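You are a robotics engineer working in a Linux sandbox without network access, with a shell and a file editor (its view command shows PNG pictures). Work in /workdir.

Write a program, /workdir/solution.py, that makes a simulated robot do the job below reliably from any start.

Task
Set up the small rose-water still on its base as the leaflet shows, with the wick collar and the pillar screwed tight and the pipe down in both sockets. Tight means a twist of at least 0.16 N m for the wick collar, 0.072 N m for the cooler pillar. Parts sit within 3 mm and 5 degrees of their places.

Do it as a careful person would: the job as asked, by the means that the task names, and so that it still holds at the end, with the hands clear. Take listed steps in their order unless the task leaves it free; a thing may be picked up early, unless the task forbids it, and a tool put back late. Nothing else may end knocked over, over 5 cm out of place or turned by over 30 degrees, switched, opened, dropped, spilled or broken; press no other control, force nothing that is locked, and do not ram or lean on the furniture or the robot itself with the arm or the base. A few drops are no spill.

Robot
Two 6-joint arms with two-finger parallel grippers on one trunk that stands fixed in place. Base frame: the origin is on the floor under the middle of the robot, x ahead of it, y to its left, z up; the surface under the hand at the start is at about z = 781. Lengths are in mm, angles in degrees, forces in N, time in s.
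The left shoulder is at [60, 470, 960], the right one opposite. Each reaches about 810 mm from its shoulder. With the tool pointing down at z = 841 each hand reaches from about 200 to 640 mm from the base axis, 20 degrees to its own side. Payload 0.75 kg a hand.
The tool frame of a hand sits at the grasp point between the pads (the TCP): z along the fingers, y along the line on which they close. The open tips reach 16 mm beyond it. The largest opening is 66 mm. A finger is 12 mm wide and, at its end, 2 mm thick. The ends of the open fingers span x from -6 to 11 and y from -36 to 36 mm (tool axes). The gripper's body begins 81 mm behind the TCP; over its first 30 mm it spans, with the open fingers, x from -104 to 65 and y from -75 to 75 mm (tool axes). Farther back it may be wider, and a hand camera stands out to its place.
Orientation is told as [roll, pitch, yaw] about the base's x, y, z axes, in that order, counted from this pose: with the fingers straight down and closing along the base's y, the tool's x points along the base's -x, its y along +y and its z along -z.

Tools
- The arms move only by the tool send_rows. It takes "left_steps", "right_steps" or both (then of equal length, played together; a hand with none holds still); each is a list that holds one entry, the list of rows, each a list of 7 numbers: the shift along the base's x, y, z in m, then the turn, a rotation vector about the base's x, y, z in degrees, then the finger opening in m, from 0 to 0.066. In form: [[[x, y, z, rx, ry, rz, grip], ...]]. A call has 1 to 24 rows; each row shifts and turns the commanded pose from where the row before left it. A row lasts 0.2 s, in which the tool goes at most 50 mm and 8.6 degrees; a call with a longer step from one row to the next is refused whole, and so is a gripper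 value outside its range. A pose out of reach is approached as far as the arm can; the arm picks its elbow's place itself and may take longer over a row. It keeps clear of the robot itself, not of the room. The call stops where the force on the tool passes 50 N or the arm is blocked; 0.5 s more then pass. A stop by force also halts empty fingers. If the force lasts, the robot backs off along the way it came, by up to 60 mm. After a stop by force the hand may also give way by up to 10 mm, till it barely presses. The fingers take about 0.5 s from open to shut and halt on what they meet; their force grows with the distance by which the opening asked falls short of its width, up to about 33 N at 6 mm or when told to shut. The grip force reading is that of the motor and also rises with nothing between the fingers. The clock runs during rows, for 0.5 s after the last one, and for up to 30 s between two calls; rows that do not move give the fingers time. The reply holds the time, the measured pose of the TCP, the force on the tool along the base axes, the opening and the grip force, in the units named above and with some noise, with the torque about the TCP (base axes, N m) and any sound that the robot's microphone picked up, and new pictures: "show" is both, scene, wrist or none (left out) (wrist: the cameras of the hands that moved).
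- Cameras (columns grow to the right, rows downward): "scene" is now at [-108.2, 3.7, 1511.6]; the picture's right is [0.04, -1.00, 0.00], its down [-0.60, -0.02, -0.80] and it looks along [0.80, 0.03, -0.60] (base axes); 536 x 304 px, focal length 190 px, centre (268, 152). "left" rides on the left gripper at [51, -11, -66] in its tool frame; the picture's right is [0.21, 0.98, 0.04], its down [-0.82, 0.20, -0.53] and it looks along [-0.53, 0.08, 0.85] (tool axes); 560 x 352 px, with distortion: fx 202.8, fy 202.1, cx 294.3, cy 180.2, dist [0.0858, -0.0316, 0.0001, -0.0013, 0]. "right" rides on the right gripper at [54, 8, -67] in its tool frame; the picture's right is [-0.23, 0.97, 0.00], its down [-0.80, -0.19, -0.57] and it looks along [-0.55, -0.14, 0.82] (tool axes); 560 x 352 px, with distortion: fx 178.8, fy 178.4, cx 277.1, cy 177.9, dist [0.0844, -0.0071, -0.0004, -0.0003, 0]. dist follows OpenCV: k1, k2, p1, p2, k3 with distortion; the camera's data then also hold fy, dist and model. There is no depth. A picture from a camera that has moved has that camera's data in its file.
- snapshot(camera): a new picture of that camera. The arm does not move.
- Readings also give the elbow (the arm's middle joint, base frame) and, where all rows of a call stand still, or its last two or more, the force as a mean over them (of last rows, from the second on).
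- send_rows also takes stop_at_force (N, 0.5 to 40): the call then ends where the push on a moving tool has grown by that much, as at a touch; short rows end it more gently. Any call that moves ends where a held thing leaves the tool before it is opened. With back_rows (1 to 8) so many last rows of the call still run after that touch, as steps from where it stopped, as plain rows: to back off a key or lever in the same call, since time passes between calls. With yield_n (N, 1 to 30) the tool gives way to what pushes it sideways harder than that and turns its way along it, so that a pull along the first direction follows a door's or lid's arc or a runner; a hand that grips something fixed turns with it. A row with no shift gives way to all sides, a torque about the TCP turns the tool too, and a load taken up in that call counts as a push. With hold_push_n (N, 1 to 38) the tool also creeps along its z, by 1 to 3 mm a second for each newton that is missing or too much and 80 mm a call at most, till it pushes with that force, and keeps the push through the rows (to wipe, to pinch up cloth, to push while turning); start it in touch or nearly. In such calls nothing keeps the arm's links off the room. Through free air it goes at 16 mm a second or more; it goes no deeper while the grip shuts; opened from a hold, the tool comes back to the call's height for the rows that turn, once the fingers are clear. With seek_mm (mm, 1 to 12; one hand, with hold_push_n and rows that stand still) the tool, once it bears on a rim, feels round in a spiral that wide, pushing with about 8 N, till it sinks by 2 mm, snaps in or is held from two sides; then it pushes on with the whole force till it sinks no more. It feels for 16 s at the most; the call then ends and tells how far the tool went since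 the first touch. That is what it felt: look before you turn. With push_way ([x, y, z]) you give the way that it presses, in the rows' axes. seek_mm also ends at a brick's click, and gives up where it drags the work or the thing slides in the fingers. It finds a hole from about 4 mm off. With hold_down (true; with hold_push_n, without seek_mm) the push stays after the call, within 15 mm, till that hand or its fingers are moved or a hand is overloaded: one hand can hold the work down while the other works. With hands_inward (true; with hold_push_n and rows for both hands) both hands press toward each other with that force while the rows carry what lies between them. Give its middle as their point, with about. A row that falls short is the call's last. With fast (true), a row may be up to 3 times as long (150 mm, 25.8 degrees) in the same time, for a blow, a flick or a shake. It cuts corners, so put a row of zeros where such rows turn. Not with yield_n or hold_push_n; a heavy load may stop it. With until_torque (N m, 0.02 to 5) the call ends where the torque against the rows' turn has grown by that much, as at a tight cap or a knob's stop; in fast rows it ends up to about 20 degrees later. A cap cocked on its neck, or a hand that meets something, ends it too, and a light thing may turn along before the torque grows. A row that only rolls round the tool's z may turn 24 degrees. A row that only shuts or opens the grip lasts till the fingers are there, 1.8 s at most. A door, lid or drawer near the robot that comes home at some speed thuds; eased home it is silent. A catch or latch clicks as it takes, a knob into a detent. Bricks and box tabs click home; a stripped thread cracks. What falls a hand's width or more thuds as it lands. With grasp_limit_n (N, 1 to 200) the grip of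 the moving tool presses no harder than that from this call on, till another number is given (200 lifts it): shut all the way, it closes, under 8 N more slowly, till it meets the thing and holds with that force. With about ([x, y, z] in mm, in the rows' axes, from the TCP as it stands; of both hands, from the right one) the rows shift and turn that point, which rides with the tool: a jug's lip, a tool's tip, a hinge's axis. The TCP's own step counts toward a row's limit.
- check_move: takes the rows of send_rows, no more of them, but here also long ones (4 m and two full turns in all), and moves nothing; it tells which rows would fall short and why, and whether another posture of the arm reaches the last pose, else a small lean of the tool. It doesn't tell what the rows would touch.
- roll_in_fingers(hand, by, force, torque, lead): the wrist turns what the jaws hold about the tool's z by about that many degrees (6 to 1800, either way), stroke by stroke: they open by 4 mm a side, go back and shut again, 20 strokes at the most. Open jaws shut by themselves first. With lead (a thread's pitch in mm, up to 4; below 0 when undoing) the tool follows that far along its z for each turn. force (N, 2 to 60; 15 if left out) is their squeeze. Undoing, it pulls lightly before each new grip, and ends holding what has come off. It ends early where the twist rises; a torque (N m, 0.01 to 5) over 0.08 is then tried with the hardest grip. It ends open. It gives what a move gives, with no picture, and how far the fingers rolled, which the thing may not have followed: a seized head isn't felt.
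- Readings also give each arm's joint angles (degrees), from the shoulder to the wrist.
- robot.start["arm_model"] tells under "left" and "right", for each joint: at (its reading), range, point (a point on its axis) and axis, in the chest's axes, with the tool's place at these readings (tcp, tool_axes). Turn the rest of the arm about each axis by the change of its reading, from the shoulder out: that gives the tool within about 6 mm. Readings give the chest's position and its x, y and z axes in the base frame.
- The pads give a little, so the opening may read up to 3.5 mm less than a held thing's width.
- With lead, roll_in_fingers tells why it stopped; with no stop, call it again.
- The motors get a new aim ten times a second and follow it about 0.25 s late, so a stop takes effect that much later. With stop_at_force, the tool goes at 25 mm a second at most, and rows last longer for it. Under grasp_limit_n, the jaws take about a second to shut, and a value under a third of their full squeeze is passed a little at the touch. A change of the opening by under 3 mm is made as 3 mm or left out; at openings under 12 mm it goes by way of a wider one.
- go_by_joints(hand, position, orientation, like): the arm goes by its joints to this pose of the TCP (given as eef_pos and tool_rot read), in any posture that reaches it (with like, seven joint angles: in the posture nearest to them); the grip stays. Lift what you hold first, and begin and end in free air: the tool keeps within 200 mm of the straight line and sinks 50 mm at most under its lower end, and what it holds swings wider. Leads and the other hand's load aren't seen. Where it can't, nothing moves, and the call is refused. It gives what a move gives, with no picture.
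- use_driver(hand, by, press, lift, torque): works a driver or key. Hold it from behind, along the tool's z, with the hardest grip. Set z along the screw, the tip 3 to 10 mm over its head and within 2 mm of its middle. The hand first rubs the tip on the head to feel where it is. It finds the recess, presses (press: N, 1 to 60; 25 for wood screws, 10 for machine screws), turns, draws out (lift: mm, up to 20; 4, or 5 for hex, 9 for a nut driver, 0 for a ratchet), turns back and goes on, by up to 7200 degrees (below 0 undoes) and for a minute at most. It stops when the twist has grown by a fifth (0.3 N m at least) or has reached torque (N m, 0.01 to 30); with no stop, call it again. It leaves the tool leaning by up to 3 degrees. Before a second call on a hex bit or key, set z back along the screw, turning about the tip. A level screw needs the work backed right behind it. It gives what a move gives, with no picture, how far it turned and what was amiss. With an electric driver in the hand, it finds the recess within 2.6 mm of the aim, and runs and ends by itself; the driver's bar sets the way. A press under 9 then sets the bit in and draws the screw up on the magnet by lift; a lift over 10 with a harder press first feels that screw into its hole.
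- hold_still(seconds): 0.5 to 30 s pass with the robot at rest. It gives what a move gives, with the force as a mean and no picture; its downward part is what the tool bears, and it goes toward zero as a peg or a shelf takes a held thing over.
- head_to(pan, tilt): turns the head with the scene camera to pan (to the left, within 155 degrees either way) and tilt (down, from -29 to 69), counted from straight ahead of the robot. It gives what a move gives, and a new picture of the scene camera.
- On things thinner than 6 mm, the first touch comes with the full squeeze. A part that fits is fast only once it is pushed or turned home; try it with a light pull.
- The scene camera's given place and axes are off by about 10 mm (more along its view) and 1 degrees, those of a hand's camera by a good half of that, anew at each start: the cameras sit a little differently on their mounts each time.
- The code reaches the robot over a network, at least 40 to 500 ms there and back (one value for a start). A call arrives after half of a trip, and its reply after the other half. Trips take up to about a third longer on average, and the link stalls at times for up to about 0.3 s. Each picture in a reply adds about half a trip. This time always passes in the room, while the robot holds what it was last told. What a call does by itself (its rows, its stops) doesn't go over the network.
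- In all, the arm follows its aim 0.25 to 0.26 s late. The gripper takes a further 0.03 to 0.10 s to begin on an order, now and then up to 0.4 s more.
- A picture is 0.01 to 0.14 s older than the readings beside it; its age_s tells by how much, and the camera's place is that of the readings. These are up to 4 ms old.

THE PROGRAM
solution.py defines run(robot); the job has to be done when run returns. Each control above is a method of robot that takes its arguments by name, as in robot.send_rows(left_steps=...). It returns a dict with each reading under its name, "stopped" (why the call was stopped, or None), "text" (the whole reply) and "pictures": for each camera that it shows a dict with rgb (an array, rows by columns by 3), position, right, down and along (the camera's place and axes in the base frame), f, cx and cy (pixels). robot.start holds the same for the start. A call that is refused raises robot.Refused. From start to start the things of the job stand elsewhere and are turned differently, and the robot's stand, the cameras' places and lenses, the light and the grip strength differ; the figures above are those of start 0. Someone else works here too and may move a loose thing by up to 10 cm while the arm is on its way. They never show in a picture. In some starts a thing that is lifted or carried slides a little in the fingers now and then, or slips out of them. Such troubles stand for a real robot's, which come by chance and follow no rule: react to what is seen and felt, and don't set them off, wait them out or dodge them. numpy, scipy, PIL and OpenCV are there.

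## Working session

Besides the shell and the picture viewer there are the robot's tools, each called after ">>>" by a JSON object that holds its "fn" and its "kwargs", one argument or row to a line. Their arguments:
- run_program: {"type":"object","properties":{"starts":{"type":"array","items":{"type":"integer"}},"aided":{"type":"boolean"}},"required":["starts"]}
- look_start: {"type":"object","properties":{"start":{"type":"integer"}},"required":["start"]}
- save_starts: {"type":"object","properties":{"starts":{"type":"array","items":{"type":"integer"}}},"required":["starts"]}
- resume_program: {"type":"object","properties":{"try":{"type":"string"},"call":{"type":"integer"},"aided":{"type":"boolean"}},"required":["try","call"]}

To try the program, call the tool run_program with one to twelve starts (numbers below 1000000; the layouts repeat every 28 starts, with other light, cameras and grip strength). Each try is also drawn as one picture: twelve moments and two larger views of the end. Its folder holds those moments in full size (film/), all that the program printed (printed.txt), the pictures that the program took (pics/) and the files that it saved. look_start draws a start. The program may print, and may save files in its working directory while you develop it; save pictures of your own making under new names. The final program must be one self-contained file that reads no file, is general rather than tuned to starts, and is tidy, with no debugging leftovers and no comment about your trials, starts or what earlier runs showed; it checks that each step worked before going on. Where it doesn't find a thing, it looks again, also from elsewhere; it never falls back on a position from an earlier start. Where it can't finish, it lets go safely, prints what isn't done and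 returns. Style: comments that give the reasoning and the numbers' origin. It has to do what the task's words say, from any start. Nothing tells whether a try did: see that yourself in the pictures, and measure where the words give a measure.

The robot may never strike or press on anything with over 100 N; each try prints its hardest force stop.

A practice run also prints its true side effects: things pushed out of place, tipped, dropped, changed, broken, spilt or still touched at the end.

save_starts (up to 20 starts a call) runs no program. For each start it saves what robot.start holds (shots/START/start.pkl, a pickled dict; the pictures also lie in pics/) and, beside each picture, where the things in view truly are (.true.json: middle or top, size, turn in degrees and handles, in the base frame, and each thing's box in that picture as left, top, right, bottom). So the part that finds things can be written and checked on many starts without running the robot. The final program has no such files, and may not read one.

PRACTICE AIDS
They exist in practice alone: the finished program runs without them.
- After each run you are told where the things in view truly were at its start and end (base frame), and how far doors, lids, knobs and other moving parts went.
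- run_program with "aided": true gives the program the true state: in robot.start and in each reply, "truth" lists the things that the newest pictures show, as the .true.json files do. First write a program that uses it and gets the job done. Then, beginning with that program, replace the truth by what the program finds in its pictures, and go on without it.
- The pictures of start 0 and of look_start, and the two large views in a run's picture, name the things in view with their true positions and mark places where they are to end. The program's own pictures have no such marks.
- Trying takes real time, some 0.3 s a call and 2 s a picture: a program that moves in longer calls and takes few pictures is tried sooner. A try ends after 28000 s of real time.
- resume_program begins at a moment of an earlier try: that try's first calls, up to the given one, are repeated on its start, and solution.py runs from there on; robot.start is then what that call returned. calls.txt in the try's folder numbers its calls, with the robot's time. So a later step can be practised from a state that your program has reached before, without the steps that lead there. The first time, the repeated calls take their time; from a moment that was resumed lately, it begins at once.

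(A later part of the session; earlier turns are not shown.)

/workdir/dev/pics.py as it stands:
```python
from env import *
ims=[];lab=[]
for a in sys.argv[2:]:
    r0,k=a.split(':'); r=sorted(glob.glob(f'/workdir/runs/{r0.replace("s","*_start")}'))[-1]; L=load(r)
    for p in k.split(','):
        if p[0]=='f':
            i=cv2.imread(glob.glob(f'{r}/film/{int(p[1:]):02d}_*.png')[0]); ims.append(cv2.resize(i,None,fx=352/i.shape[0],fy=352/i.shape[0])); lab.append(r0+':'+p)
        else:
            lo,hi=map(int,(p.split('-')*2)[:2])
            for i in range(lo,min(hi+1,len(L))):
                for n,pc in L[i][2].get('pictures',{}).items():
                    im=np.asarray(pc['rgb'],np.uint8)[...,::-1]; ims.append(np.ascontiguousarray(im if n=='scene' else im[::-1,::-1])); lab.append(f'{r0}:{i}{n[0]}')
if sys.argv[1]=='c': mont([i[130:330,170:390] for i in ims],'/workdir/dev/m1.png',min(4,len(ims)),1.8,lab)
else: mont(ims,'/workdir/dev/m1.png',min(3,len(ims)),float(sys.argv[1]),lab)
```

```bash
cd /workdir; for d in runs/032_start0 runs/034_start{4,9} runs/039_start{13,18}; do echo $d; awk '/== seat drum/,/== seat pipe/' $d/dbg.txt | grep "^drum\|down\|TRUE\|verify" | tail -22 | tr -s ' ' | sed 's/\[[-0-9.]*, [-0-9.]*, /F/; s/down//; s/base.*//' | tr '\n' '|'; echo; done; awk '/== seat pipe/,/== end/' runs/039_start18/dbg.txt | grep -v "review\|down\|above" | cut -c1-120; sed -n '/^SHAPES/,/^}/p' src/d_shapes.py | grep -A7 '"drum"'; cd dev; python3 pics.py 0.9 039s18:1023-1037,1085-1125
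```

```text
runs/032_start0
drum 0.6 [('right', 22, 25)]| TRUE 531 drum [ 1.5 0.6 37.2] yaw 0 tilt 0 |  [ 1.3 33.3] F2.4]|  [ 1.3 30.8] F2.6]|  [ 0.6 29.2] F2.4]|  [ 1.1 24. ] F3.1]|  [ 0.9 18.3] F0.1]|  [ 1. 11.4] F2.8]|  [0.6 9.3] F2.9]|  [0.6 3.7] F2.7]|  [0.7 3.7] F-1.2]|  [0.5 1.7] F-5.6]|  [0.4 0.6] F4.3]| verify drum 0.76 1110 [0.5 0.3 1.7]| TRUE 546 drum [ 0.3 -0.1 2.2] yaw 1 tilt 2 |
runs/034_start4
drum 33.4 [('left', 21, 40), ('right', 55, 85)]| TRUE 636 drum [ 0.5 0.9 35.7] yaw 0 tilt 1 |  [ 0.9 33.6] F2.1]|  [ 0.3 31.6] F0.9]|  [ 0.8 29.3] F1.6]|  [ 0.5 26.8] F2.3]|  [ 0.9 25.7] F5.8]|  [ 1. 25.6] F7.3]|  [ 1. 25.6] F7.3]|  [ 0.9 15.7] F0.3]|  [0.6 8.1] F1.3]|  [0.8 4.9] F1.6]|  [0.7 2.9] F1.9]|  [0.6 1.2] F2.6]|  [ 0.5 -0.2] F2.3]| verify drum 0.67 553 [0.4 0.4 0.3]| TRUE 653 drum [ 0.5 -0.1 -0.3] yaw 1 tilt 2 |
runs/034_start9
drum 4.3 [('right', 21, 45)]| TRUE 675 drum [ 1.9 0.2 34. ] yaw 0 tilt 0 |  [ 0.8 33.2] F-0.3]|  [ 0.8 27.5] F1.9]|  [ 1.1 27.2] F0.9]|  [ 0.1 27.1] F-6.6]|  [ 0.5 28.3] F-4.5]|  [ 0.2 28.4] F-3.1]|  [ 0.1 25.1] F-8.7]|  [ 0.1 19.7] F1.6]|  [ 0.3 10.9] F1.3]|  [0.7 7.9] F1.5]|  [0.3 5.4] F1.6]|  [0.4 3. ] F2.0]|  [0.2 3.1] F2.1]|  [0.1 2. ] F-0.2]|  [0.7 1.7] F2.8]| verify drum 0.68 830 [1.3 0.2 1.8]| TRUE 694 drum [ 0.6 -0.5 0. ] yaw 0 tilt 2 |
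runs/039_start13
  [1.4 0.4] F1.3]|drum 3.9 [('left', 22, 50)]| TRUE 1364 drum [-1.7 -0.8 33.8] yaw 0 tilt 1 |  [ 1.1 32. ] F-0.9]|  [ 0.5 29.7] F0.7]|  [ 1.2 28.9] F3.7]|  [ 0.3 23.6] F4.4]|  [ 1. 15.7] F3.2]|  [ 0.5 12.2] F4.1]|  [0.7 9.1] F3.6]|  [1.3 6.8] F9.1]|  [1.4 5.4] F5.5]|  [1.7 5.4] F10.0]|  [1.2 4.8] F6.2]|  [1.1 4.7] F10.8]|  [0.3 4.4] F5.5]|  [0.3 4.3] F5.4]|  [0.2 4.2] F5.9]|  [0. 3.8] F8.2]|  [0.2 3.8] F11.4]| verify drum 0.63 1734 [1.5 1.7 1.7]| TRUE 1387 drum [-0.6 0.1 -0.2] yaw -1 tilt 2 |
runs/039_start18
drum 34.4 [('right', 21, 40), ('left', 56, 90)]| TRUE 1006 drum [-2.7 -0.6 32.6] yaw 0 tilt 1 |  [ 0.9 30.3] F0.5]|  [ 0.7 27. ] F1.1]|  [ 1.2 22.3] F0.2]|  [ 1.3 16.1] F0.7]|  [ 1. 12.] F1.9]|  [1.1 8.2] F1.6]|  [0.6 7.4] F2.6]|  [0.8 4.3] F3.5]|  [0.8 1.7] F2.8]|  [0.4 0.3] F3.9]| verify drum 0.71 1425 [0.7 0.8 2.2]| TRUE 1023 drum [-0.6 0.3 -0.4] yaw -1 tilt 2 |
== seat pipe call 1023 t 1592.6
  meet 13.3 [ 355.   67. 1074.] 21.0
pipe 44.8 [('right', 17, 63), ('left', 17, 56)]
   check pipe 0.79 333 [-0.9  1.   0.7  0.  -0.   0.1]
   check pipe 0.67 336 [-0.5  0.3  0.7  0.  -0.  -0.1]
   approach [-0.4 -0.1  0.   0.   0.1  0.2] [-7.3, -2.9, 3.4]
   grip 17.4 17.5 33.2
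   inhand pipe 0.76 315 [-1.4 -0.4  0.1 -0.2 -1.9 -0. ]
  meet 12.0 [ 403.   27. 1052.] 28.0
FAIL pipe the pipe has slipped out of the fingers 1036
== recover pipe call 1036 t 1622.1
   found? pipe [ 634. -184.  784.] 79.0 [0.25] 0.53 False
   found? pipe [528.  25. 817.] 0.0 [0.08] 0.27 True
   found? pipe [524.  -5. 817.] 0.0 [0.06] 0.23 True
   found? pipe [409. 159. 822.] 0.0 [0.06] 0.17 False
   found? pipe [402. 185. 820.] 0.0 [0.05] 0.12 False
   found? pipe [438.  97. 816.] 0.0 [0.04] 0.11 True
   found? pipe [ 641. -327.  821.] 0.0 [0.04] 0.16 False
== seat pipe call 1084 t 1705.5
pipe 22.9 [('right', 17, 70)]
   check pipe 0.44 450 [-6.3  0.1  3.1 -2.1 -8.5  1.5]
   check pipe 0.51 438 [-0.5 -8.7  5.9  3.5  2.  -1.6]
   approach [ 0.8 -0.2 -0.4  0.3 -0.1 -0. ] [-1.0, 0.0, 2.1]
   grip 16.7 17.5 33.0
   inhand pipe 0.58 270 [ 1.1 -0.5 -4.6 -1.3 -0.7  1. ]
  meet 15.1 [ 452.  136. 1091.] 133.0
  meet 19.5 [ 424. -138. 1107.] 158.0
  meet 19.5 [ 455. -147. 1092.] 171.0
  meet 20.0 [ 424.  136. 1089.] 41.0
  meet 16.4 [ 488.  136. 1093.] 134.0
  meet 18.4 [ 397.  130. 1082.] 66.0
pipe 80.8 [('right', 17, 72), ('left', 17, 129), ('right', 17, 53)]
  meet 15.9 [ 508.  -63. 1107.] 154.0
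   inhand pipe 0.47 276 [-0.3  0.2  0.1  0.2  0.1  0.1]
   check pipe 0.39 407 [-9.5  4.8 -2.8 -0.1 -4.  -2.2]
   check pipe 0.56 444 [-5.5 -8.2 -2.9  3.3 -1.7  4.3]
   approach [ 0.1  0.5 -0.3  1.2  0.9 -0.8] [-11.2, 10.9, -1.4]
   grip 16.1 17.5 33.1
   inhand pipe 0.78 124 [-2.8  0.5 -0.6 -0.4  5.1  0.4]
  meet 21.7 [ 401.   88. 1110.] 19.0
   inhand pipe 0.79 119 [-1.5 -0.1  0.3 -0.2  1.  -0.4]
   check pipe 0.62 433 [2.7 2.  3.7 3.1 0.8 1.6]
   check pipe 0.47 423 [ 0.6 -0.5  0.4  0.2 -0.  -0.2]
   approach [ 1.5  0.1  0.2  0.  -0.3 -0.1] [-9.7, -11.7, -4.6]
   grip 17.4 17.5 33.5
   inhand pipe 0.46 311 [ 0.1 -0.4 -0.  -0.3 -0.5 -0.5]
   vantage [ -2. -70.   4.] 0.0 1.0
   inhand pipe 0.42 311 [-0.4 -0.1  1.1 -0.1 -0.1  0.1]
   check base 0.78 1589 [ 2.1 -0.4  0.1  0.   0.   0.1]
   bearer head [-0.  0.  0. -0.  0.  0.]
   bearer drum [-0.   0.1  0.  -0.  -0.   0. ]
   inhand pipe 0.46 310 [-0.1  0.   0.5  0.  -0.2  0.1]
   check base 0.73 1886 [ 0.2 -0.8  1.3 -0.1  0.   0. ]
   bearer head [ 0.  0.  0. -0. -0. -0.]
   bearer drum [-0.1  0.1  0.1 -0.   0.   0. ]
     TRUE 1145 pipe [ 0.2 -3.9 14.8] yaw 0 tilt 1 base 467,12,95
   check base 0.69 1778 [-0.6 -0.5  0.1 -0.   0.1 -0.2]
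   check base 0.64 1015 [-2.8  1.4  1.9  0.  -0.1 -0.3]
   verify pipe 0.47 799 [0.3 0.5 1.1]
     TRUE 1159 pipe [-0.7 -2.8 -1.2] yaw 0 tilt 2 base 467,12,95
== end  call 1160 t 1900.3
    "drum": Shape(
        lathe(["brass", (0, 0), (3.5, 0), (3.5, 13.3), "copper", (28, 13.3), (28, 18.3), "brass", (28, 20.1), "copper",
               (28, 61.7), "brass", (28, 63.5), "copper", (28, 69), (10.7, 71.5), "brass", (10.7, 86.8), (7.6, 86.8),
               (5.5, 83.7), "dark", (5.5, 68), (0, 68)]),
        lathe(["brass", (4.9, 0), (9.4, 0), (9.4, 27), (4.9, 27), "dark", (4.9, 0)], pose(EYE), 20),
        block("brass", (-2, 28, 32), (2, 47, 50))),
    "pipe": Shape(
        bent_tube("copper", 4.7, PIPE_HALF_SPAN, PIPE_HEIGHT, 22, (PIPE_STEP, 0)),
```

View /workdir/dev/m1.png

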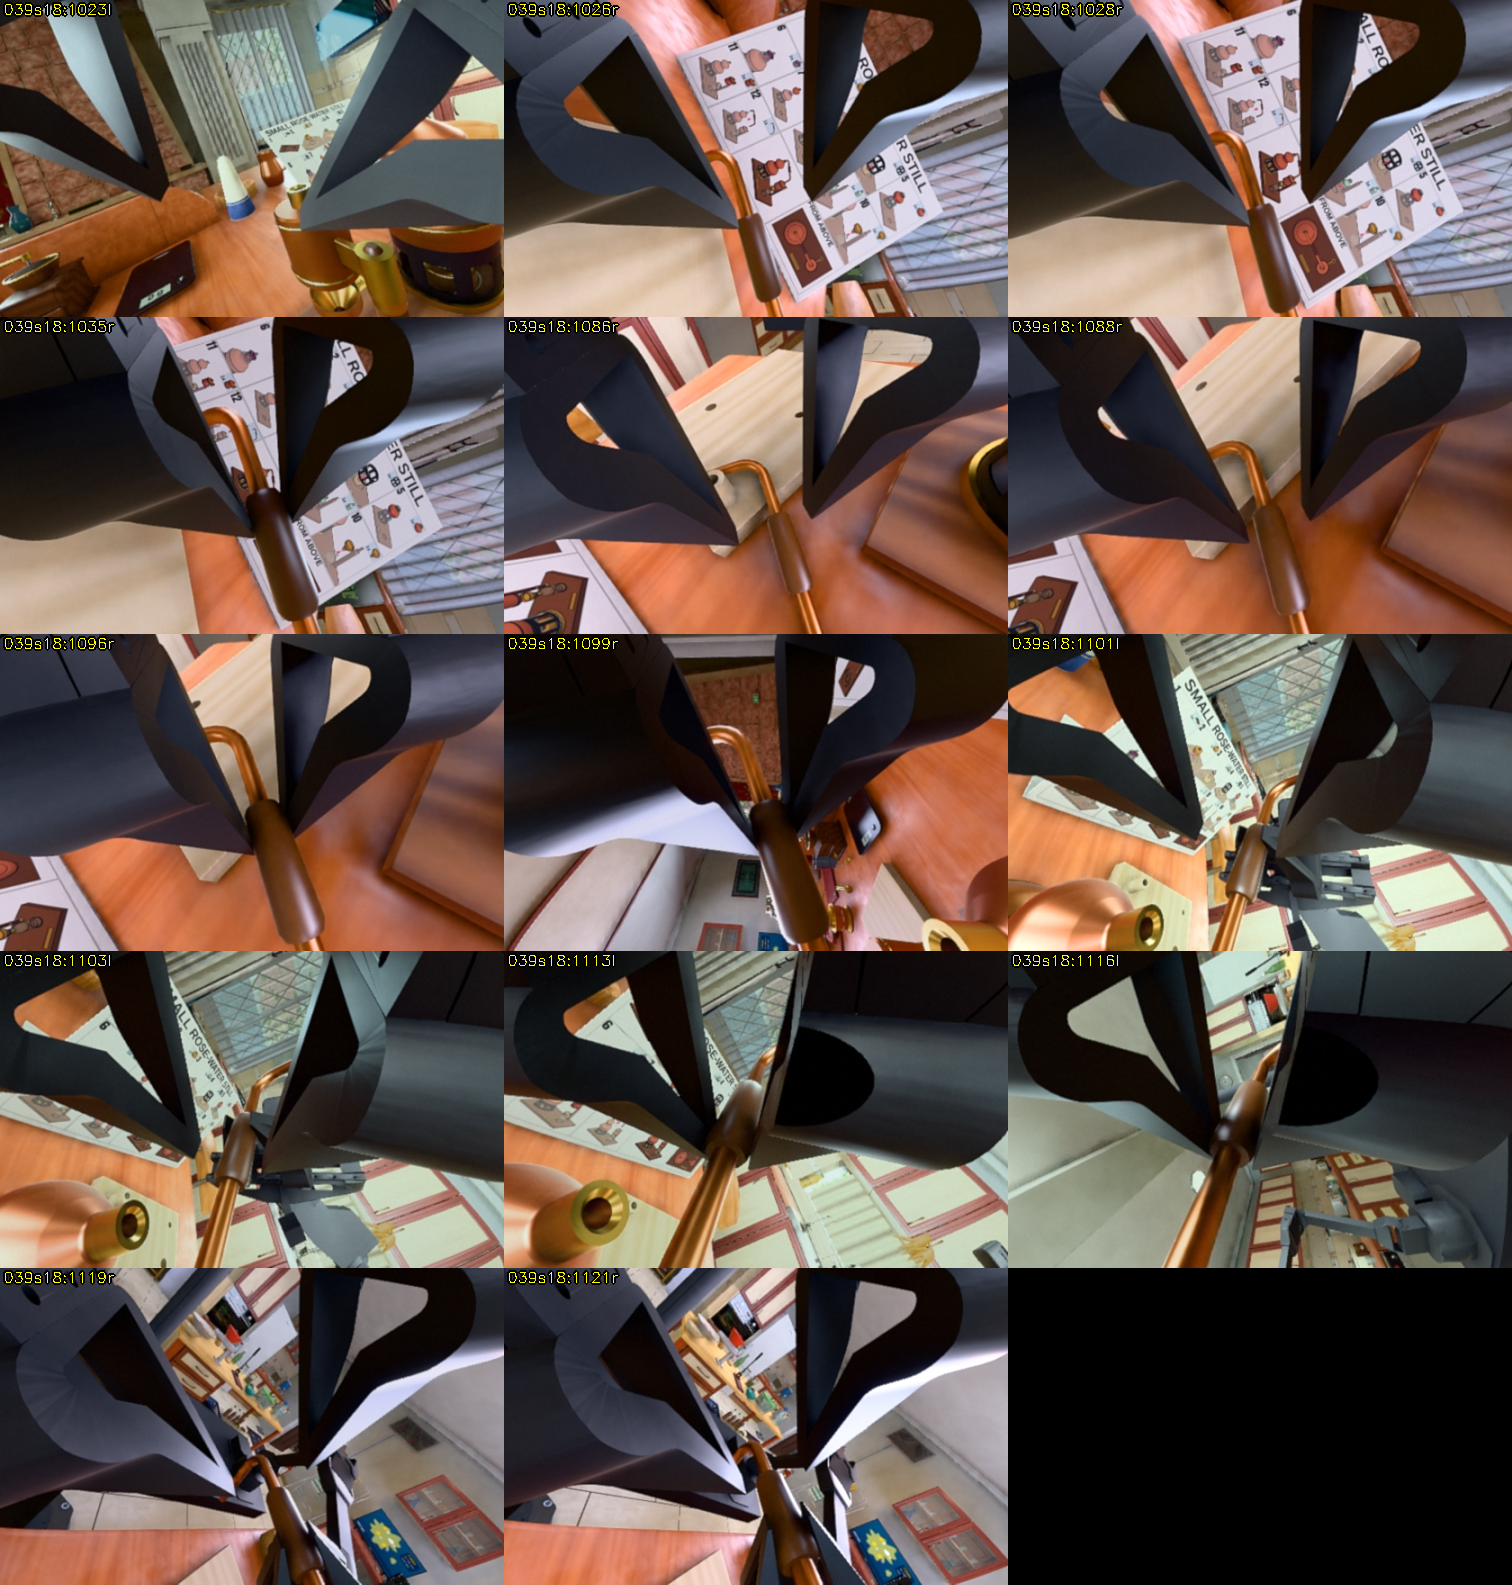

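```bash
cd /workdir; awk '/== seat collar/,/== seat ring/' runs/039_start18/dbg.txt | grep -v "down\|above" | tr -s ' ' | sed 's/TRUE [0-9]* collar dist-seat/T/; s/stroke//; s/yaw//; s/tilt//' | tr '\n' '|'; cd dev; python3 pics.py 0.9 039s18:108-120,250-290
```

```text
== seat collar call 47 t 119.5| meet 15.1 [414. 76. 991.] 34.0|burner 37.0 [('right', 50, 25), ('left', 50, 110)]| check base 0.73 2519 [ 0.7 -0.6 0.6 -0. -0.2 0.3]| check burner 0.63 632 [ 0.1 0.2 -0.2 0. 0. 0. ]| check burner 0.59 615 [-0.1 0.1 0.1 -0. 0. -0. ]| approach [-0.2 0.6 1. 0. 0.2 -0. ] [-7.9, -7.3, 2.5]| grip 49.0 50.2 33.1| inhand burner 0.55 502 [-1.5 -0.7 -1.3 -0.5 0.2 -1.7]| meet 16.0 [398. 86. 967.] 35.0| inhand burner 0.64 513 [ 1.4 -0.1 1.3 -2.3 0.6 -2.5]| check burner 0.58 393 [-1.4 0.9 -0.1 0.8 1.6 1.2]| check burner 0.51 327 [ 0.4 -0. -0. -0.2 -1. -0.7]| approach [ 0.1 -0.5 0.1 0.5 -0.5 -0.2] [12.4, -5.3, -4.2]| grip 48.7 50.2 33.1| inhand burner 0.57 263 [ 0.1 -0.1 0.1 -0.4 -0.4 1. ]|collar 1.8 [('right', 29, 0)]| check collar 0.65 312 [ 1.3 -0.7 0.2 -0. 0. -0. ]| check collar 0.66 371 [-0.1 0.1 0.1 -0. 0. 0. ]| approach [-0.6 0.8 -0.4 -0.3 0.1 0.4] [0.0, 0.4, 3.0]| grip 28.8 28.7 32.8| inhand collar 0.57 334 [ 0.1 -0.7 -0.2 -0.1 0.9 0.2]| meet 17.5 [423. 47. 963.] 26.0| inhand burner 0.67 253 [-3.1 -0.1 -3.1 -3.2 -5.4 -1.1]| vantage [-13. 3. 19.] 0.7 1.0| inhand collar 0.53 339 [ 0.4 -0.1 5.4 0.7 1.2 -0.9]| check burner 0.73 650 [-1.2 -1.2 0.4 -1.2 2.7 1.2]| inhand collar 0.51 337 [ 0. -0.1 0.3 -0. 0.2 0. ]| check burner 0.52 357 [-0.4 -1. 0.1 -1.8 0.8 0.1]| T 8.8  -91  27/27| check burner 0.71 405 [-1.7 -0.7 -1.3 -0.5 2.7 1.2]| check burner 0.73 297 [-2.5 2.2 -1.1 -2.3 0. -0.3]| verify collar 0.47 618 [1. 3. 1.]| T 4.2  87  27/27|== tighten collar call 113 t 236.5| s 10.2 right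 0.0 19.0 210.0| check burner 0.58 759 [ 0.9 -0.6 -0.4 0.9 1.3 0.6]| check collar 0.57 326 [ 1.6 -2.4 4.4 0.3 -0.8 -0.4]| check collar 0.59 372 [ 0.7 0.6 -0.3 0.3 -2.1 -0.9]| approach [ 0.3 1.1 -0.3 0.1 -0.1 -0.1] [-3.2, -3.5, 0.2]| grip 28.8 28.7 19.0|  199 0.09 0.04 22.0 0| T 5.1  69  27/27|  218 0.119 0.171 22.0 1| T 4.2  49  27/27|  237 0.044 0.095 22.0 2| T 4.4  27  27/27|  256 -0.037 0.0 22.0 3| T 4.4  6  27/27|  275 -0.013 0.016 22.0 4| T 4.4  -14  27/27|  295 0.061 0.075 22.0 5| T 4.2  -33  27/27|  314 0.02 0.009 22.0 6| T 4.4  -50  27/27|  333 0.021 0.041 22.0 7| T 4.4  -67  27/27|  352 0.01 -0.002 22.0 8| T 4.4  -85  27/27|  371 0.022 -0.017 22.0 9| T 4.2  -103  27/27|  390 0.028 -0.009 22.0 10| T 4.2  -122  27/27| grip 27.9 28.7 19.8|  409 0.02 -0.05 22.0 0| T 2.9  -142  27/27|  428 0.02 -0.013 22.0 1| T 2.9  -163  27/27|  447 0.042 0.045 22.0 2| T 2.9  176  27/27|  466 0.088 0.125 22.0 3| T 3.3  157  27/27|  485 0.096 0.117 22.0 4| T 3.3  139  27/27|  505 0.104 0.081 22.0 5| T 2.9  122  27/27|  524 0.049 0.034 22.0 6| T 2.9  105  27/27|  543 0.015 0.014 22.0 7| T 3.3  87  27/27|  562 0.025 0.014 22.0 8| T 3.3  68  27/27|  581 -0.01 -0.04 22.0 9| T 3.5  48  27/27|  600 0.116 0.083 22.0 10| T 2.9  27  27/27| grip 28.2 28.7 19.3|  619 0.015 -0.035 22.0 0| T 3.3  5  27/27|  638 0.111 0.091 22.0 1| T 3.3  -15  27/27|  657 0.121 0.079 22.0 2| T 2.0  -33  27/27|  676 0.088 0.125 22.0 3| T 2.9  -51  27/27|  695 -0.005 0.008 22.0 4| T 2.0  -68  27/27|  715 0.098 0.037 22.0 5| T 2.9  -85  27/27|  734 0.036 0.016 22.0 6| T 2.9  -104  27/27|  753 0.1 0.085 22.0 7| T 1.6  -124  27/27|  772 -0.012 -0.024 22.0 8| T 2.0  -145  27/27|  791 0.072 0.05 22.0 9| T 2.0  -166  26/26|  810 -0.024 -0.061 22.0 10| T 2.0  173  27/26| grip 28.5 28.7 19.5|  829 0.021 -0.014 22.0 0| T 2.0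  154  27/27|  848 0.067 0.002 22.0 1| T 0.5  137  27/27|  867 0.034 -0.009 22.0 2| T 1.8  119  26/26|  886 0.017 -0.009 22.0 3| T 1.8  102  26/26|  905 0.003 0.012 22.0 4| T 2.0  82  26/26|  925 0.028 -0.051 22.0 5| T 1.6  63  26/26|  944 0.053 0.026 22.0 6| T 0.7  43  26/26|  963 0.062 0.044 22.0 7| T 0.7  22  26/26|  982 0.067 0.055 22.0 8| T 0.5  1  26/26|  1001 0.095 0.073 22.0 9| T 0.5  -19  25/26| grip 28.5 28.7 25.5|  1020 0.016 -0.021 26.0 10| T 0.5  -37  26/26| grip 28.8 28.7 24.7|  1039 0.146 0.111 26.0 0| T 0.7  -54  26/26| grip 28.8 28.7 33.3|  1058 0.282 0.217 30.0 1| T -0.4  -69  26/27| grip 28.8 28.7 32.7|  1077 0.215 0.172 34.0 2| T 0.5  -72  26/26| grip 27.9 28.7 32.9|  1096 0.565 0.54 38.0 3| T -0.4  -72  27/27| grip 28.8 28.7 33.0|  1115 0.238 0.247 38.0 4| T -0.4  -73  27/27| grip 27.9 28.7 33.1|  1135 0.661 0.582 38.0 5| T 0.5  -72  27/27| check burner 0.66 388 [ 4. -0.5 2.4 9.3 -8. -3.1]| check burner 0.35 219 [-0.1 0.3 -0.3 -1.5 0.5 -0.1]| verify collar 0.48 699 [2.3 1. 6.4]| T 0.7  -72  27/27| check burner 0.66 155 [-0.7 0.9 1.1 -0.4 0.3 0.1]| verify collar 0.33 884 [3.4 1. 2.6]| T 0.7  -72  27/27|== seat burner call 261 t 459.4| meet 16.7 [437. 0. 982.] 34.0|burner 32.1 [('left', 48, 117), ('right', 50, 15)]| meet 17.2 [390. 30. 967.] 31.0| inhand burner 0.36 525 [-0.7 -1.2 -0.1 0.6 4.2 0.2]| check burner 0.34 737 [-2. -2.6 -1.2 -3.3 2.4 0.2]| check burner 0.27 776 [-0.5 -0.1 -0.1 -0.2 0.7 0.2]| approach [-0.8 0.9 -0.3 -0.1 0.2 -0.4] [-5.4, -9.3, 0.0]| grip 49.0 50.2 33.8| inhand burner 0.29 676 [-0.3 -0.5 -0.4 -0.2 -1.2 0.1]| inhand burner 0.29 676 [-0.3 -0.5 -0.4 -0.2 -1.2 0.1]| vantage [-54. 15. 5.] 0.6 1.0| inhand burner 0.28 667 [-0.1 -0.7 -0. 0.9 -0.5 -0.3]| inhand burner 0.28 667 [-0.1 -0.7 -0. 0.9 -0.5 -0.3]| check base 0.68 1588 [ 0.5 0.7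 0.7 -0. 0. -0.1]| inhand burner 0.25 668 [-0.4 -0.8 -0.4 0.4 -0.5 -0.1]| inhand burner 0.25 668 [-0.4 -0.8 -0.4 0.4 -0.5 -0.1]| check base 0.63 1313 [ 0.2 0.3 0.3 -0. 0.1 0.1]| TRUE 291 burner [ 0.1 -0.4 6.8]  56  2 base 467,12,96| check base 0.73 1988 [-0.4 -0.1 -0.5 0. -0. 0.1]| check base 0.78 2058 [-1.8 -0.3 -0.4 -0.1 -0. 0.2]| verify burner 0.3 1154 [0.3 0.1 1.3]| TRUE 301 burner [-0.8 0.7 -1.2]  55  0 base 467,12,96|== seat ring call 301 t 527.6|
```

View /workdir/dev/m1.png

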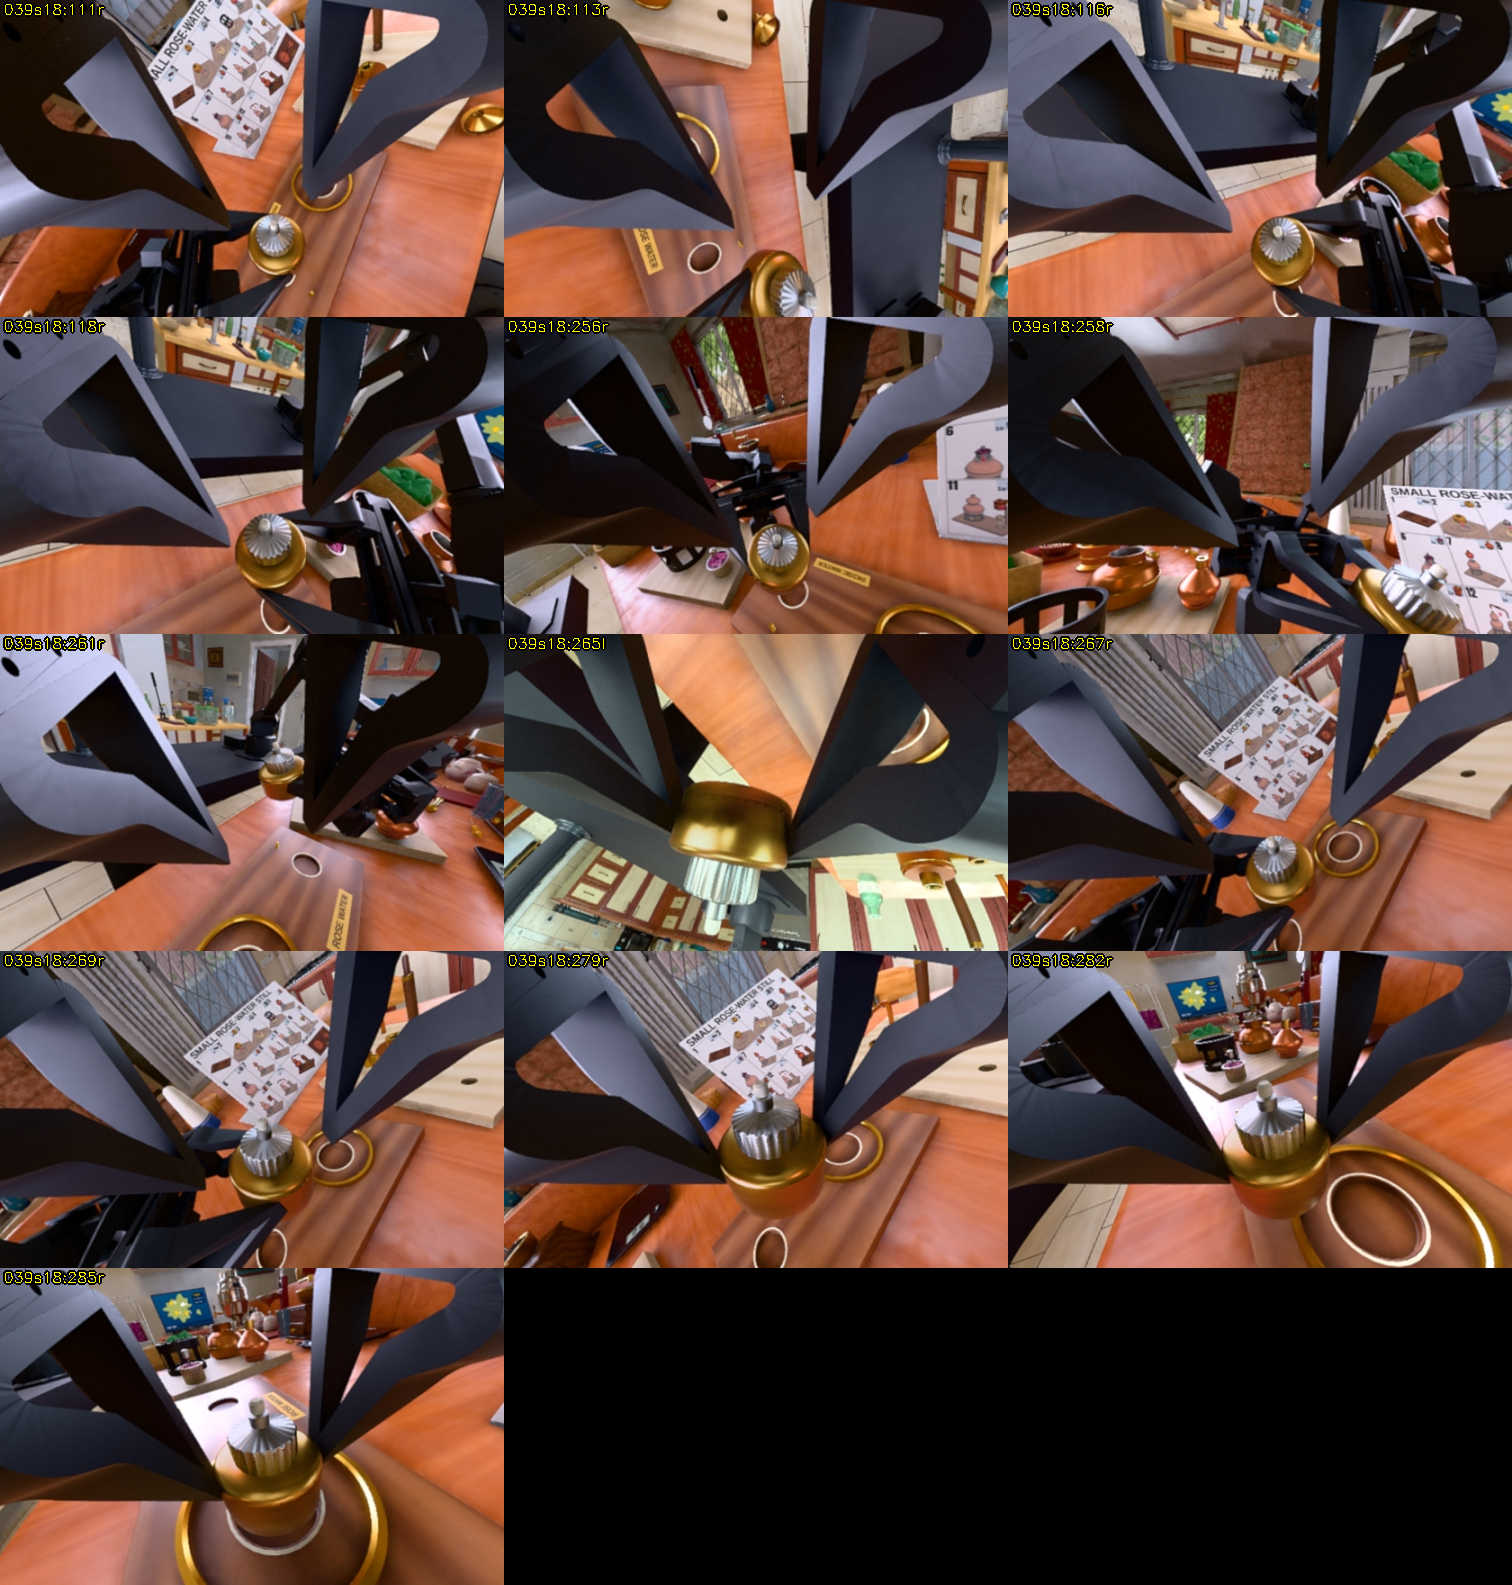

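```bash
cd /workdir; cat src/e_fit.py; sed -n 55,122p src/d_shapes.py
```

```text
# ======================================================================================
# Fitting shapes to the edges in pictures
# ======================================================================================

class Thing:
    def __init__(self, name, frame, scale=1.0):
        self.name, self.shape, self.scale = name, SHAPES[name], scale
        self.carrier, self.local = None, frame

    @property
    def frame(self):
        return self.carrier.frame @ self.local if self.carrier else self.local

    @frame.setter
    def frame(self, frame):
        self.local = inverse(self.carrier.frame) @ frame if self.carrier else frame

    def ride_on(self, carrier):
        """From now on this thing goes where the carrier goes."""
        frame, self.carrier = self.frame, carrier
        self.frame = frame

    def goes_with(self, other):
        return self is other or bool(self.carrier and self.carrier.goes_with(other))

    @property
    def root(self):
        """The lowest thing of the stack that this one is part of."""
        return self.carrier.root if isinstance(self.carrier, Thing) else self

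    def at(self, points):
        frame = self.frame
        return (self.scale * np.asarray(points, float)) @ frame[:3, :3].T + frame[:3, 3]

    @property
    def middle(self):
        return self.at(self.shape.middle)


def edge_code(pixels, normals):
    """Place and direction of edge points in one vector; 15 degrees weigh as much as a pixel and a half."""
    return np.c_[pixels, 3 * (normals[:, 0] ** 2 - normals[:, 1] ** 2), 6 * normals[:, 0] * normals[:, 1]]


def picture_edges(rgb):
    """Ridges of the colour gradient, to a fraction of a pixel: places, normals and strengths."""
    smooth = cv2.GaussianBlur(rgb.astype(np.float32), None, 0.6)
    gx, gy = (cv2.Scharr(smooth, -1, *order, scale=1 / 32) for order in ((1, 0), (0, 1)))
    xx, xy, yy = ((a * b).mean(2) for a, b in ((gx, gx), (gx, gy), (gy, gy)))
    strength = np.sqrt((xx + yy) / 2 + np.hypot((xx - yy) / 2, xy))
    rows, columns = np.nonzero(strength > 3)
    angle = np.arctan2(2 * xy, xx - yy)[rows, columns] / 2
    normals, pixels = np.c_[np.cos(angle), np.sin(angle)], np.c_[columns, rows]
    before, here, after = (ndimage.map_coordinates(strength.T, (pixels + k * normals).T, order=1) for k in (-1, 0, 1))
    ridge = (here > before) & (here >= after)
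    offset = (after - before)[ridge] / (4 * here - 2 * before - 2 * after)[ridge]
    return pixels[ridge] + offset[:, None] * normals[ridge], normals[ridge], here[ridge]


DIRECTIONS = 12


def edge_evidence(rgb):
    """For each direction and pixel, how much nearer an edge of that direction is than chance has it there."""
    pixels, normals, strength = picture_edges(rgb)
    columns, rows = np.clip(np.rint(pixels), 0, np.array(rgb.shape[1::-1]) - 1).astype(int).T
    evidence = np.zeros((DIRECTIONS,) + rgb.shape[:2], np.float32)
    for k, layer in enumerate(evidence):
        off = wrap(2 * (heading(normals) - k * 180 / DIRECTIONS)) / 2
        layer[rows, columns] = np.minimum(strength / 10, 1) * np.exp(-(off / 20) ** 4)
        layer[:] = cv2.GaussianBlur(cv2.dilate(layer, np.ones((3, 3))), None, 0.6)
        layer -= cv2.blur(layer, (21, 21))
    return (100 * evidence).astype(np.int8)


def visible_outline(thing, view, others=()):
    """The edge points in sight of a thing and of what rides on it (in its own frame), their normals in the
    picture, and their lengths in pixels."""
    ends = []
    for member in (member for member in (thing, *others) if member.goes_with(thing)):
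        local, step = member.shape.outline(transform(inverse(member.frame), view.eye[None])[0] / member.scale)
        pairs = member.at(np.stack([local - step / 2, local + step / 2], 1))[view.sees(member.at(local))]
        for other in (thing, *others):
            ways = other.middle - view.eye, member.middle - view.eye
            if np.radians(angle_between(*ways)) < 1.3 * (other.shape.radius / norm(ways[0])
                                                         + member.shape.radius / norm(ways[1])):
                pairs = pairs[~hidden(view.eye, pairs.mean(1), other.at(other.shape.triangles))]
        ends.append(pairs)
    ends = np.vstack(ends)
    along = view.pixels(ends[:, 1]) - view.pixels(ends[:, 0])
    return (transform(inverse(thing.frame), ends.mean(1)) / thing.scale, unit(along)[:, ::-1] * [1, -1],
            np.minimum(norm(along), 3))


def fit(thing, views, spread, others=(), pivot=None, axes=np.eye(3), tolerance=3.0):
    """Draw the thing's outline onto the nearest edges of the pictures. `spread` is how far its shift (3),
    its turn about the pivot (3) and its size (in percent) may be off. Returns the share of the outline that
    the pictures bear out, and the outline's length in pixels."""
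    pivot = thing.shape.middle if pivot is None else pivot
    axes = block_diag(axes, axes, 1)
    stiffness = axes * np.maximum(spread, 1e-3) ** -2.0 @ axes.T
    total, matched, length = np.zeros(7), 0, 0
    for step in range(12):
        if step % 6 == 0:
            outlines = [(view, *visible_outline(thing, view, others)) for view in views]
        width = max(0.6, tolerance * 0.75 ** step)
        normal, pull, matched, length = stiffness, -stiffness @ total, 0, 0
        for view, local, across, weight in outlines:
            points = thing.at(local)
            pixels = view.pixels(points)
            tree, strength = view.edges
            distance, index = tree.query(edge_code(pixels, across))
            slope = ((view.pixels(points + 0.1 * np.eye(3)[:, None]) - pixels) * across).sum(-1).T / 0.1
            lever = points - thing.at(pivot)
            slope = np.c_[slope, np.radians(np.cross(lever, slope)), (lever * slope).sum(1) / 100]
            trust = weight * np.minimum(strength[index] / 10, 1) / (1 + (distance / width / 1.5) ** 2) ** 2
            # Neighbouring pixels share their errors, so about ten count as one measurement.
            weighted = slope.T * trust / (10 * width ** 2)
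            normal = normal + weighted @ slope
            pull = pull + weighted @ ((tree.data[index, :2] - pixels) * across).sum(1)
            matched += weight @ ((distance < 1.6) * np.minimum(strength[index] / 6, 1))
            length += weight.sum()
        change = np.linalg.solve(normal, pull)
        total += change
        place, rot = thing.at(pivot) + change[:3], turn(change[3:6]) @ thing.frame[:3, :3]
        thing.scale *= 1 + change[6] / 100
        thing.frame = pose(place - rot @ pivot * thing.scale, rot)
    return matched / max(length, 1), length


def edge_support(view, pairs):
    """The evidence for short edges, given by their two ends in the camera's frame, and which of them are in sight."""
    pixels = view.lens(pairs)
    rows, columns = cells_of(view.free, pixels[..., 0, :])
    across = np.rint((heading(pixels[..., 1, :] - pixels[..., 0, :]) + 90) * DIRECTIONS / 180).astype(int)
    free = view.free[rows, columns]
    return view.evidence[across % DIRECTIONS, rows, columns] * free / np.float32(100), free


def likeness(thing, frames, views, count=64):
    """For each frame, the mean evidence along the outlines that the thing would show there. It is quick and
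    coarse: 0.25 to 0.5 for the true frame, and mostly under 0.15 for a chance likeness."""
    total, seen = np.zeros(len(frames)), np.zeros(len(frames))
    rots = frames[:, :3, :3]
    middles = frames[:, :3, 3] + rots @ thing.shape.middle * thing.scale
    for view in views:
        some = np.nonzero(view.sees(middles) | (norm(middles - view.eye) < 150 + thing.shape.radius))[0]
        if not len(some):
            continue
        eye = np.einsum("nij,ni->nj", rots[some], view.eye - middles[some])
        cells = np.rint(np.c_[5 * unit(eye), np.log2(np.clip(norm(eye), 100, 300))]).astype(int)
        _, first, kind = np.unique(cells @ 12 ** np.arange(4), return_index=True, return_inverse=True)
        local = np.array([thing.shape.sketch(*cell)[:count].reshape(-1, 3).T for cell in cells[first]])[kind]
        placed = (inverse(view.frame)[:3] @ frames[some]).astype(np.float32)
        points = placed[..., :3] * np.float32(thing.scale) @ local + placed[..., 3:]
        evidence, free = edge_support(view, np.swapaxes(points, 1, 2).reshape(-1, count, 2, 3))
        weight = 300 / np.maximum(norm(eye), 150)       # near views tell more
        total[some] += weight * evidence.mean(1)
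        seen[some] += weight * free.mean(1)
    return total / (seen + 0.25 * len(views) ** 0.5)    # a glimpse does not count in full


def likeliest(thing, frames, views, count, keep):
    return frames[np.argsort(-likeness(thing, frames, views, count), kind="stable")[:max(keep, 1)]]


def shake(thing, views, reach, pivot=None, axes=np.eye(3), tries=400):
    """Put the thing at the likeliest of many random frames within a reach of shifts (3) and turns (3)."""
    pivot = thing.shape.middle if pivot is None else pivot
    for share, count in ((1, tries), (0.3, 150)):
        steps = RANDOM.uniform(-share, share, (count, 6)) * reach * (np.arange(count) > 0)[:, None]
        place = thing.at(pivot)
        frames = pose(place + steps[:, :3] @ axes.T, turn(steps[:, 3:] @ axes.T)) @ pose(-place) @ thing.frame
        thing.frame = likeliest(thing, frames, views, 64, 1)[0]


def match(thing, views, spread, reach, others=(), pivot=None, axes=np.eye(3)):
    """As fit(), but if a frame farther off, within `reach`, fits clearly better, then that one is taken."""
    first = thing.frame
    near, near_frame = fit(thing, views, [*spread, 0], others, pivot, axes), thing.frame
    thing.frame = first
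    shake(thing, views, reach, pivot, axes, 400 + 2400 // len(views))
    if norm(thing.at(thing.shape.edge) - transform(near_frame, thing.scale * thing.shape.edge)).max() > 1.5:
        far = fit(thing, views, [*spread, 0], others, pivot, axes)
        if far[0] > near[0] + 0.04 + 25 / max(far[1], 1):      # a short outline matches by chance more easily
            return far
    thing.frame = near_frame
    return near
            edges += [np.concatenate([rings, ahead, padded[:-1], padded[1:]], -1).reshape(-1, 14),
                      np.concatenate([rings[:-1], rings[1:], np.roll(face, 1, 1), face], -1).reshape(-1, 14)]
            triangles += [np.stack([corners[0], corners[k], corners[k + 1]], -2).reshape(-1, 3, 3) for k in (1, 2)]
            for a, b, c, d in zip(*(corner.reshape(-1, 3) for corner in corners)):
                grid = np.meshgrid(spaced(norm(b + c - a - d) / 2, 3), spaced(norm(d - a), 3))
                u, v = (share.reshape(-1, 1) for share in grid)
                skin.append((a + u * (b - a)) * (1 - v) + (d + u * (c - d)) * v)
        self.triangles, self.skin, edges = np.vstack(triangles), np.vstack(skin), np.vstack(edges)
        edges = edges[norm(edges[:, 3:6] - edges[:, :3]) > 0.05]
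        shares = [spaced(length, 2.5) for length in norm(edges[:, 3:6] - edges[:, :3])]
        counts = np.array([len(share) for share in shares])
        edges = np.repeat(edges, counts, 0)
        self.edge = edges[:, :3] + np.concatenate(shares)[:, None] * (edges[:, 3:6] - edges[:, :3])
        self.edge_step = (edges[:, 3:6] - edges[:, :3]) / np.repeat(counts, counts)[:, None]
        self.sides = edges[:, 6:9], edges[:, 10:13]
        # A crease or a change of material shows from any side; a gentle bend only where it is the skyline.
        self.sharp = (angle_between(*self.sides) > 38) | (edges[:, 9] != edges[:, 13])
        self.middle = (self.edge.min(0) + self.edge.max(0)) / 2
        self.radius = norm(self.edge - self.middle).max()
        self.round = len(pieces) == 1

    def outline(self, eye):
        """The edge points that show from an eye, unless something hides them, and the step from each to the next."""
        first, second = (((eye - self.edge) * normal).sum(1) > 0 for normal in self.sides)
        shows = (first != second) | (first & self.sharp)
        return self.edge[shows], self.edge_step[shows]

    @lru_cache(maxsize=None)
    def sketch(self, x, y, z, octave):
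        """64 points spread evenly over the outline as seen from this direction and 2 ** octave mm away, each
        followed by its neighbour along the edge. Every leading part of them is spread evenly too."""
        way = unit(np.array([x, y, z], float))
        eye = self.middle + 2.0 ** octave * way
        points, steps = self.outline(eye)
        length = np.cumsum(norm(np.cross(steps, way)))
        golden = (np.arange(200) * 0.618034 + way.sum()) % 1
        some = np.searchsorted(length, golden * length[-1])
        some = some[np.argsort(hidden(eye, points[some], self.triangles), kind="stable")[:64]]
        return np.stack([points[some], points[some] + unit(steps[some])], 1).astype(np.float32)


def spaced(length, step):
    count = int(length / step) + 1
    return (np.arange(count) + 0.5) / count


# Sizes are measured from close pictures of the kit. A kit as a whole may be some percent larger or smaller.
BOARD_TOP, BASE_TOP, BASE_HALF = 22.0, 20.0, np.array([159, 81.5])
BURNER_WELL, BOTTLE_WELL, STUD = (-72.3, 0.0), (91.3, 0.0), (91.3, 56.2)
EYE = np.array([0.0, 56.2, 27.3])      # the lower mouth of the drum's eye
PIPE_HALF_SPAN, PIPE_HEIGHT, PIPE_STEP = 81.8, 74.0, 26.0
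SHAPES = {
    "base": Shape(
        block("walnut", (*-BASE_HALF, 4), (*BASE_HALF, BASE_TOP)),
        block("label", (-2, -70, BASE_TOP), (80, -52.4, BASE_TOP + 0.4)),
        lathe(["brass", (54.1, 0), (54.1, 8.2), (52, 8.2), (50.1, 5), (50.1, 0)], pose([*BURNER_WELL, BASE_TOP])),
        lathe(["white", (29.1, 0.7), (26.3, 0.7)], pose([*BURNER_WELL, BASE_TOP])),
        lathe(["white", (24.3, 0.7), (21.3, 0.7)], pose([*BOTTLE_WELL, BASE_TOP])),
        lathe(["brass", (2.7, 0), (2.7, 12.6), (0, 12.6)], pose([*STUD, BASE_TOP]), 12)),
    "burner": Shape(lathe(["brass", (0, 0), (25, 0), (25, 22.2), (22.8, 24.8), (9.9, 25.7), (9.9, 35), (7.5, 35),
                           (7.5, 27), (0, 27)])),
    "collar": Shape(lathe(["steel", (0, 11), (10, 11), (10, 0), (14.3, 0), (14.3, 13), (3.9, 15.2), (3.9, 20.7),
                           (2.8, 20.7), "white", (2.8, 25.5), (0, 25.5)])),
    "ring": Shape(lathe(["iron", (45, 0), (48.7, 0), (48.7, 68.3), (45, 68.3), (45, 0)])),
    "pot": Shape(lathe(["copper", (0, 0), (42.6, 0), (42.6, 7.6), (49.9, 7.6), (53.7, 21.7), (55.5, 33.2), "brass",
                        (55.5, 34.6), "copper", (50, 47), (43.5, 57), (31, 64.6), (28.2, 67.2), (28.2, 84.6),
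                        (25.4, 84.6), "steel", (24.6, 67), "dark", (21.2, 67), (0, 20)])),
    "basket": Shape(lathe(["steel", (0, 0), (18.1, 0), (20.7, 3.4), (20.7, 29), (23.7, 29), (23.7, 31.9), (20.2, 31.9),
```

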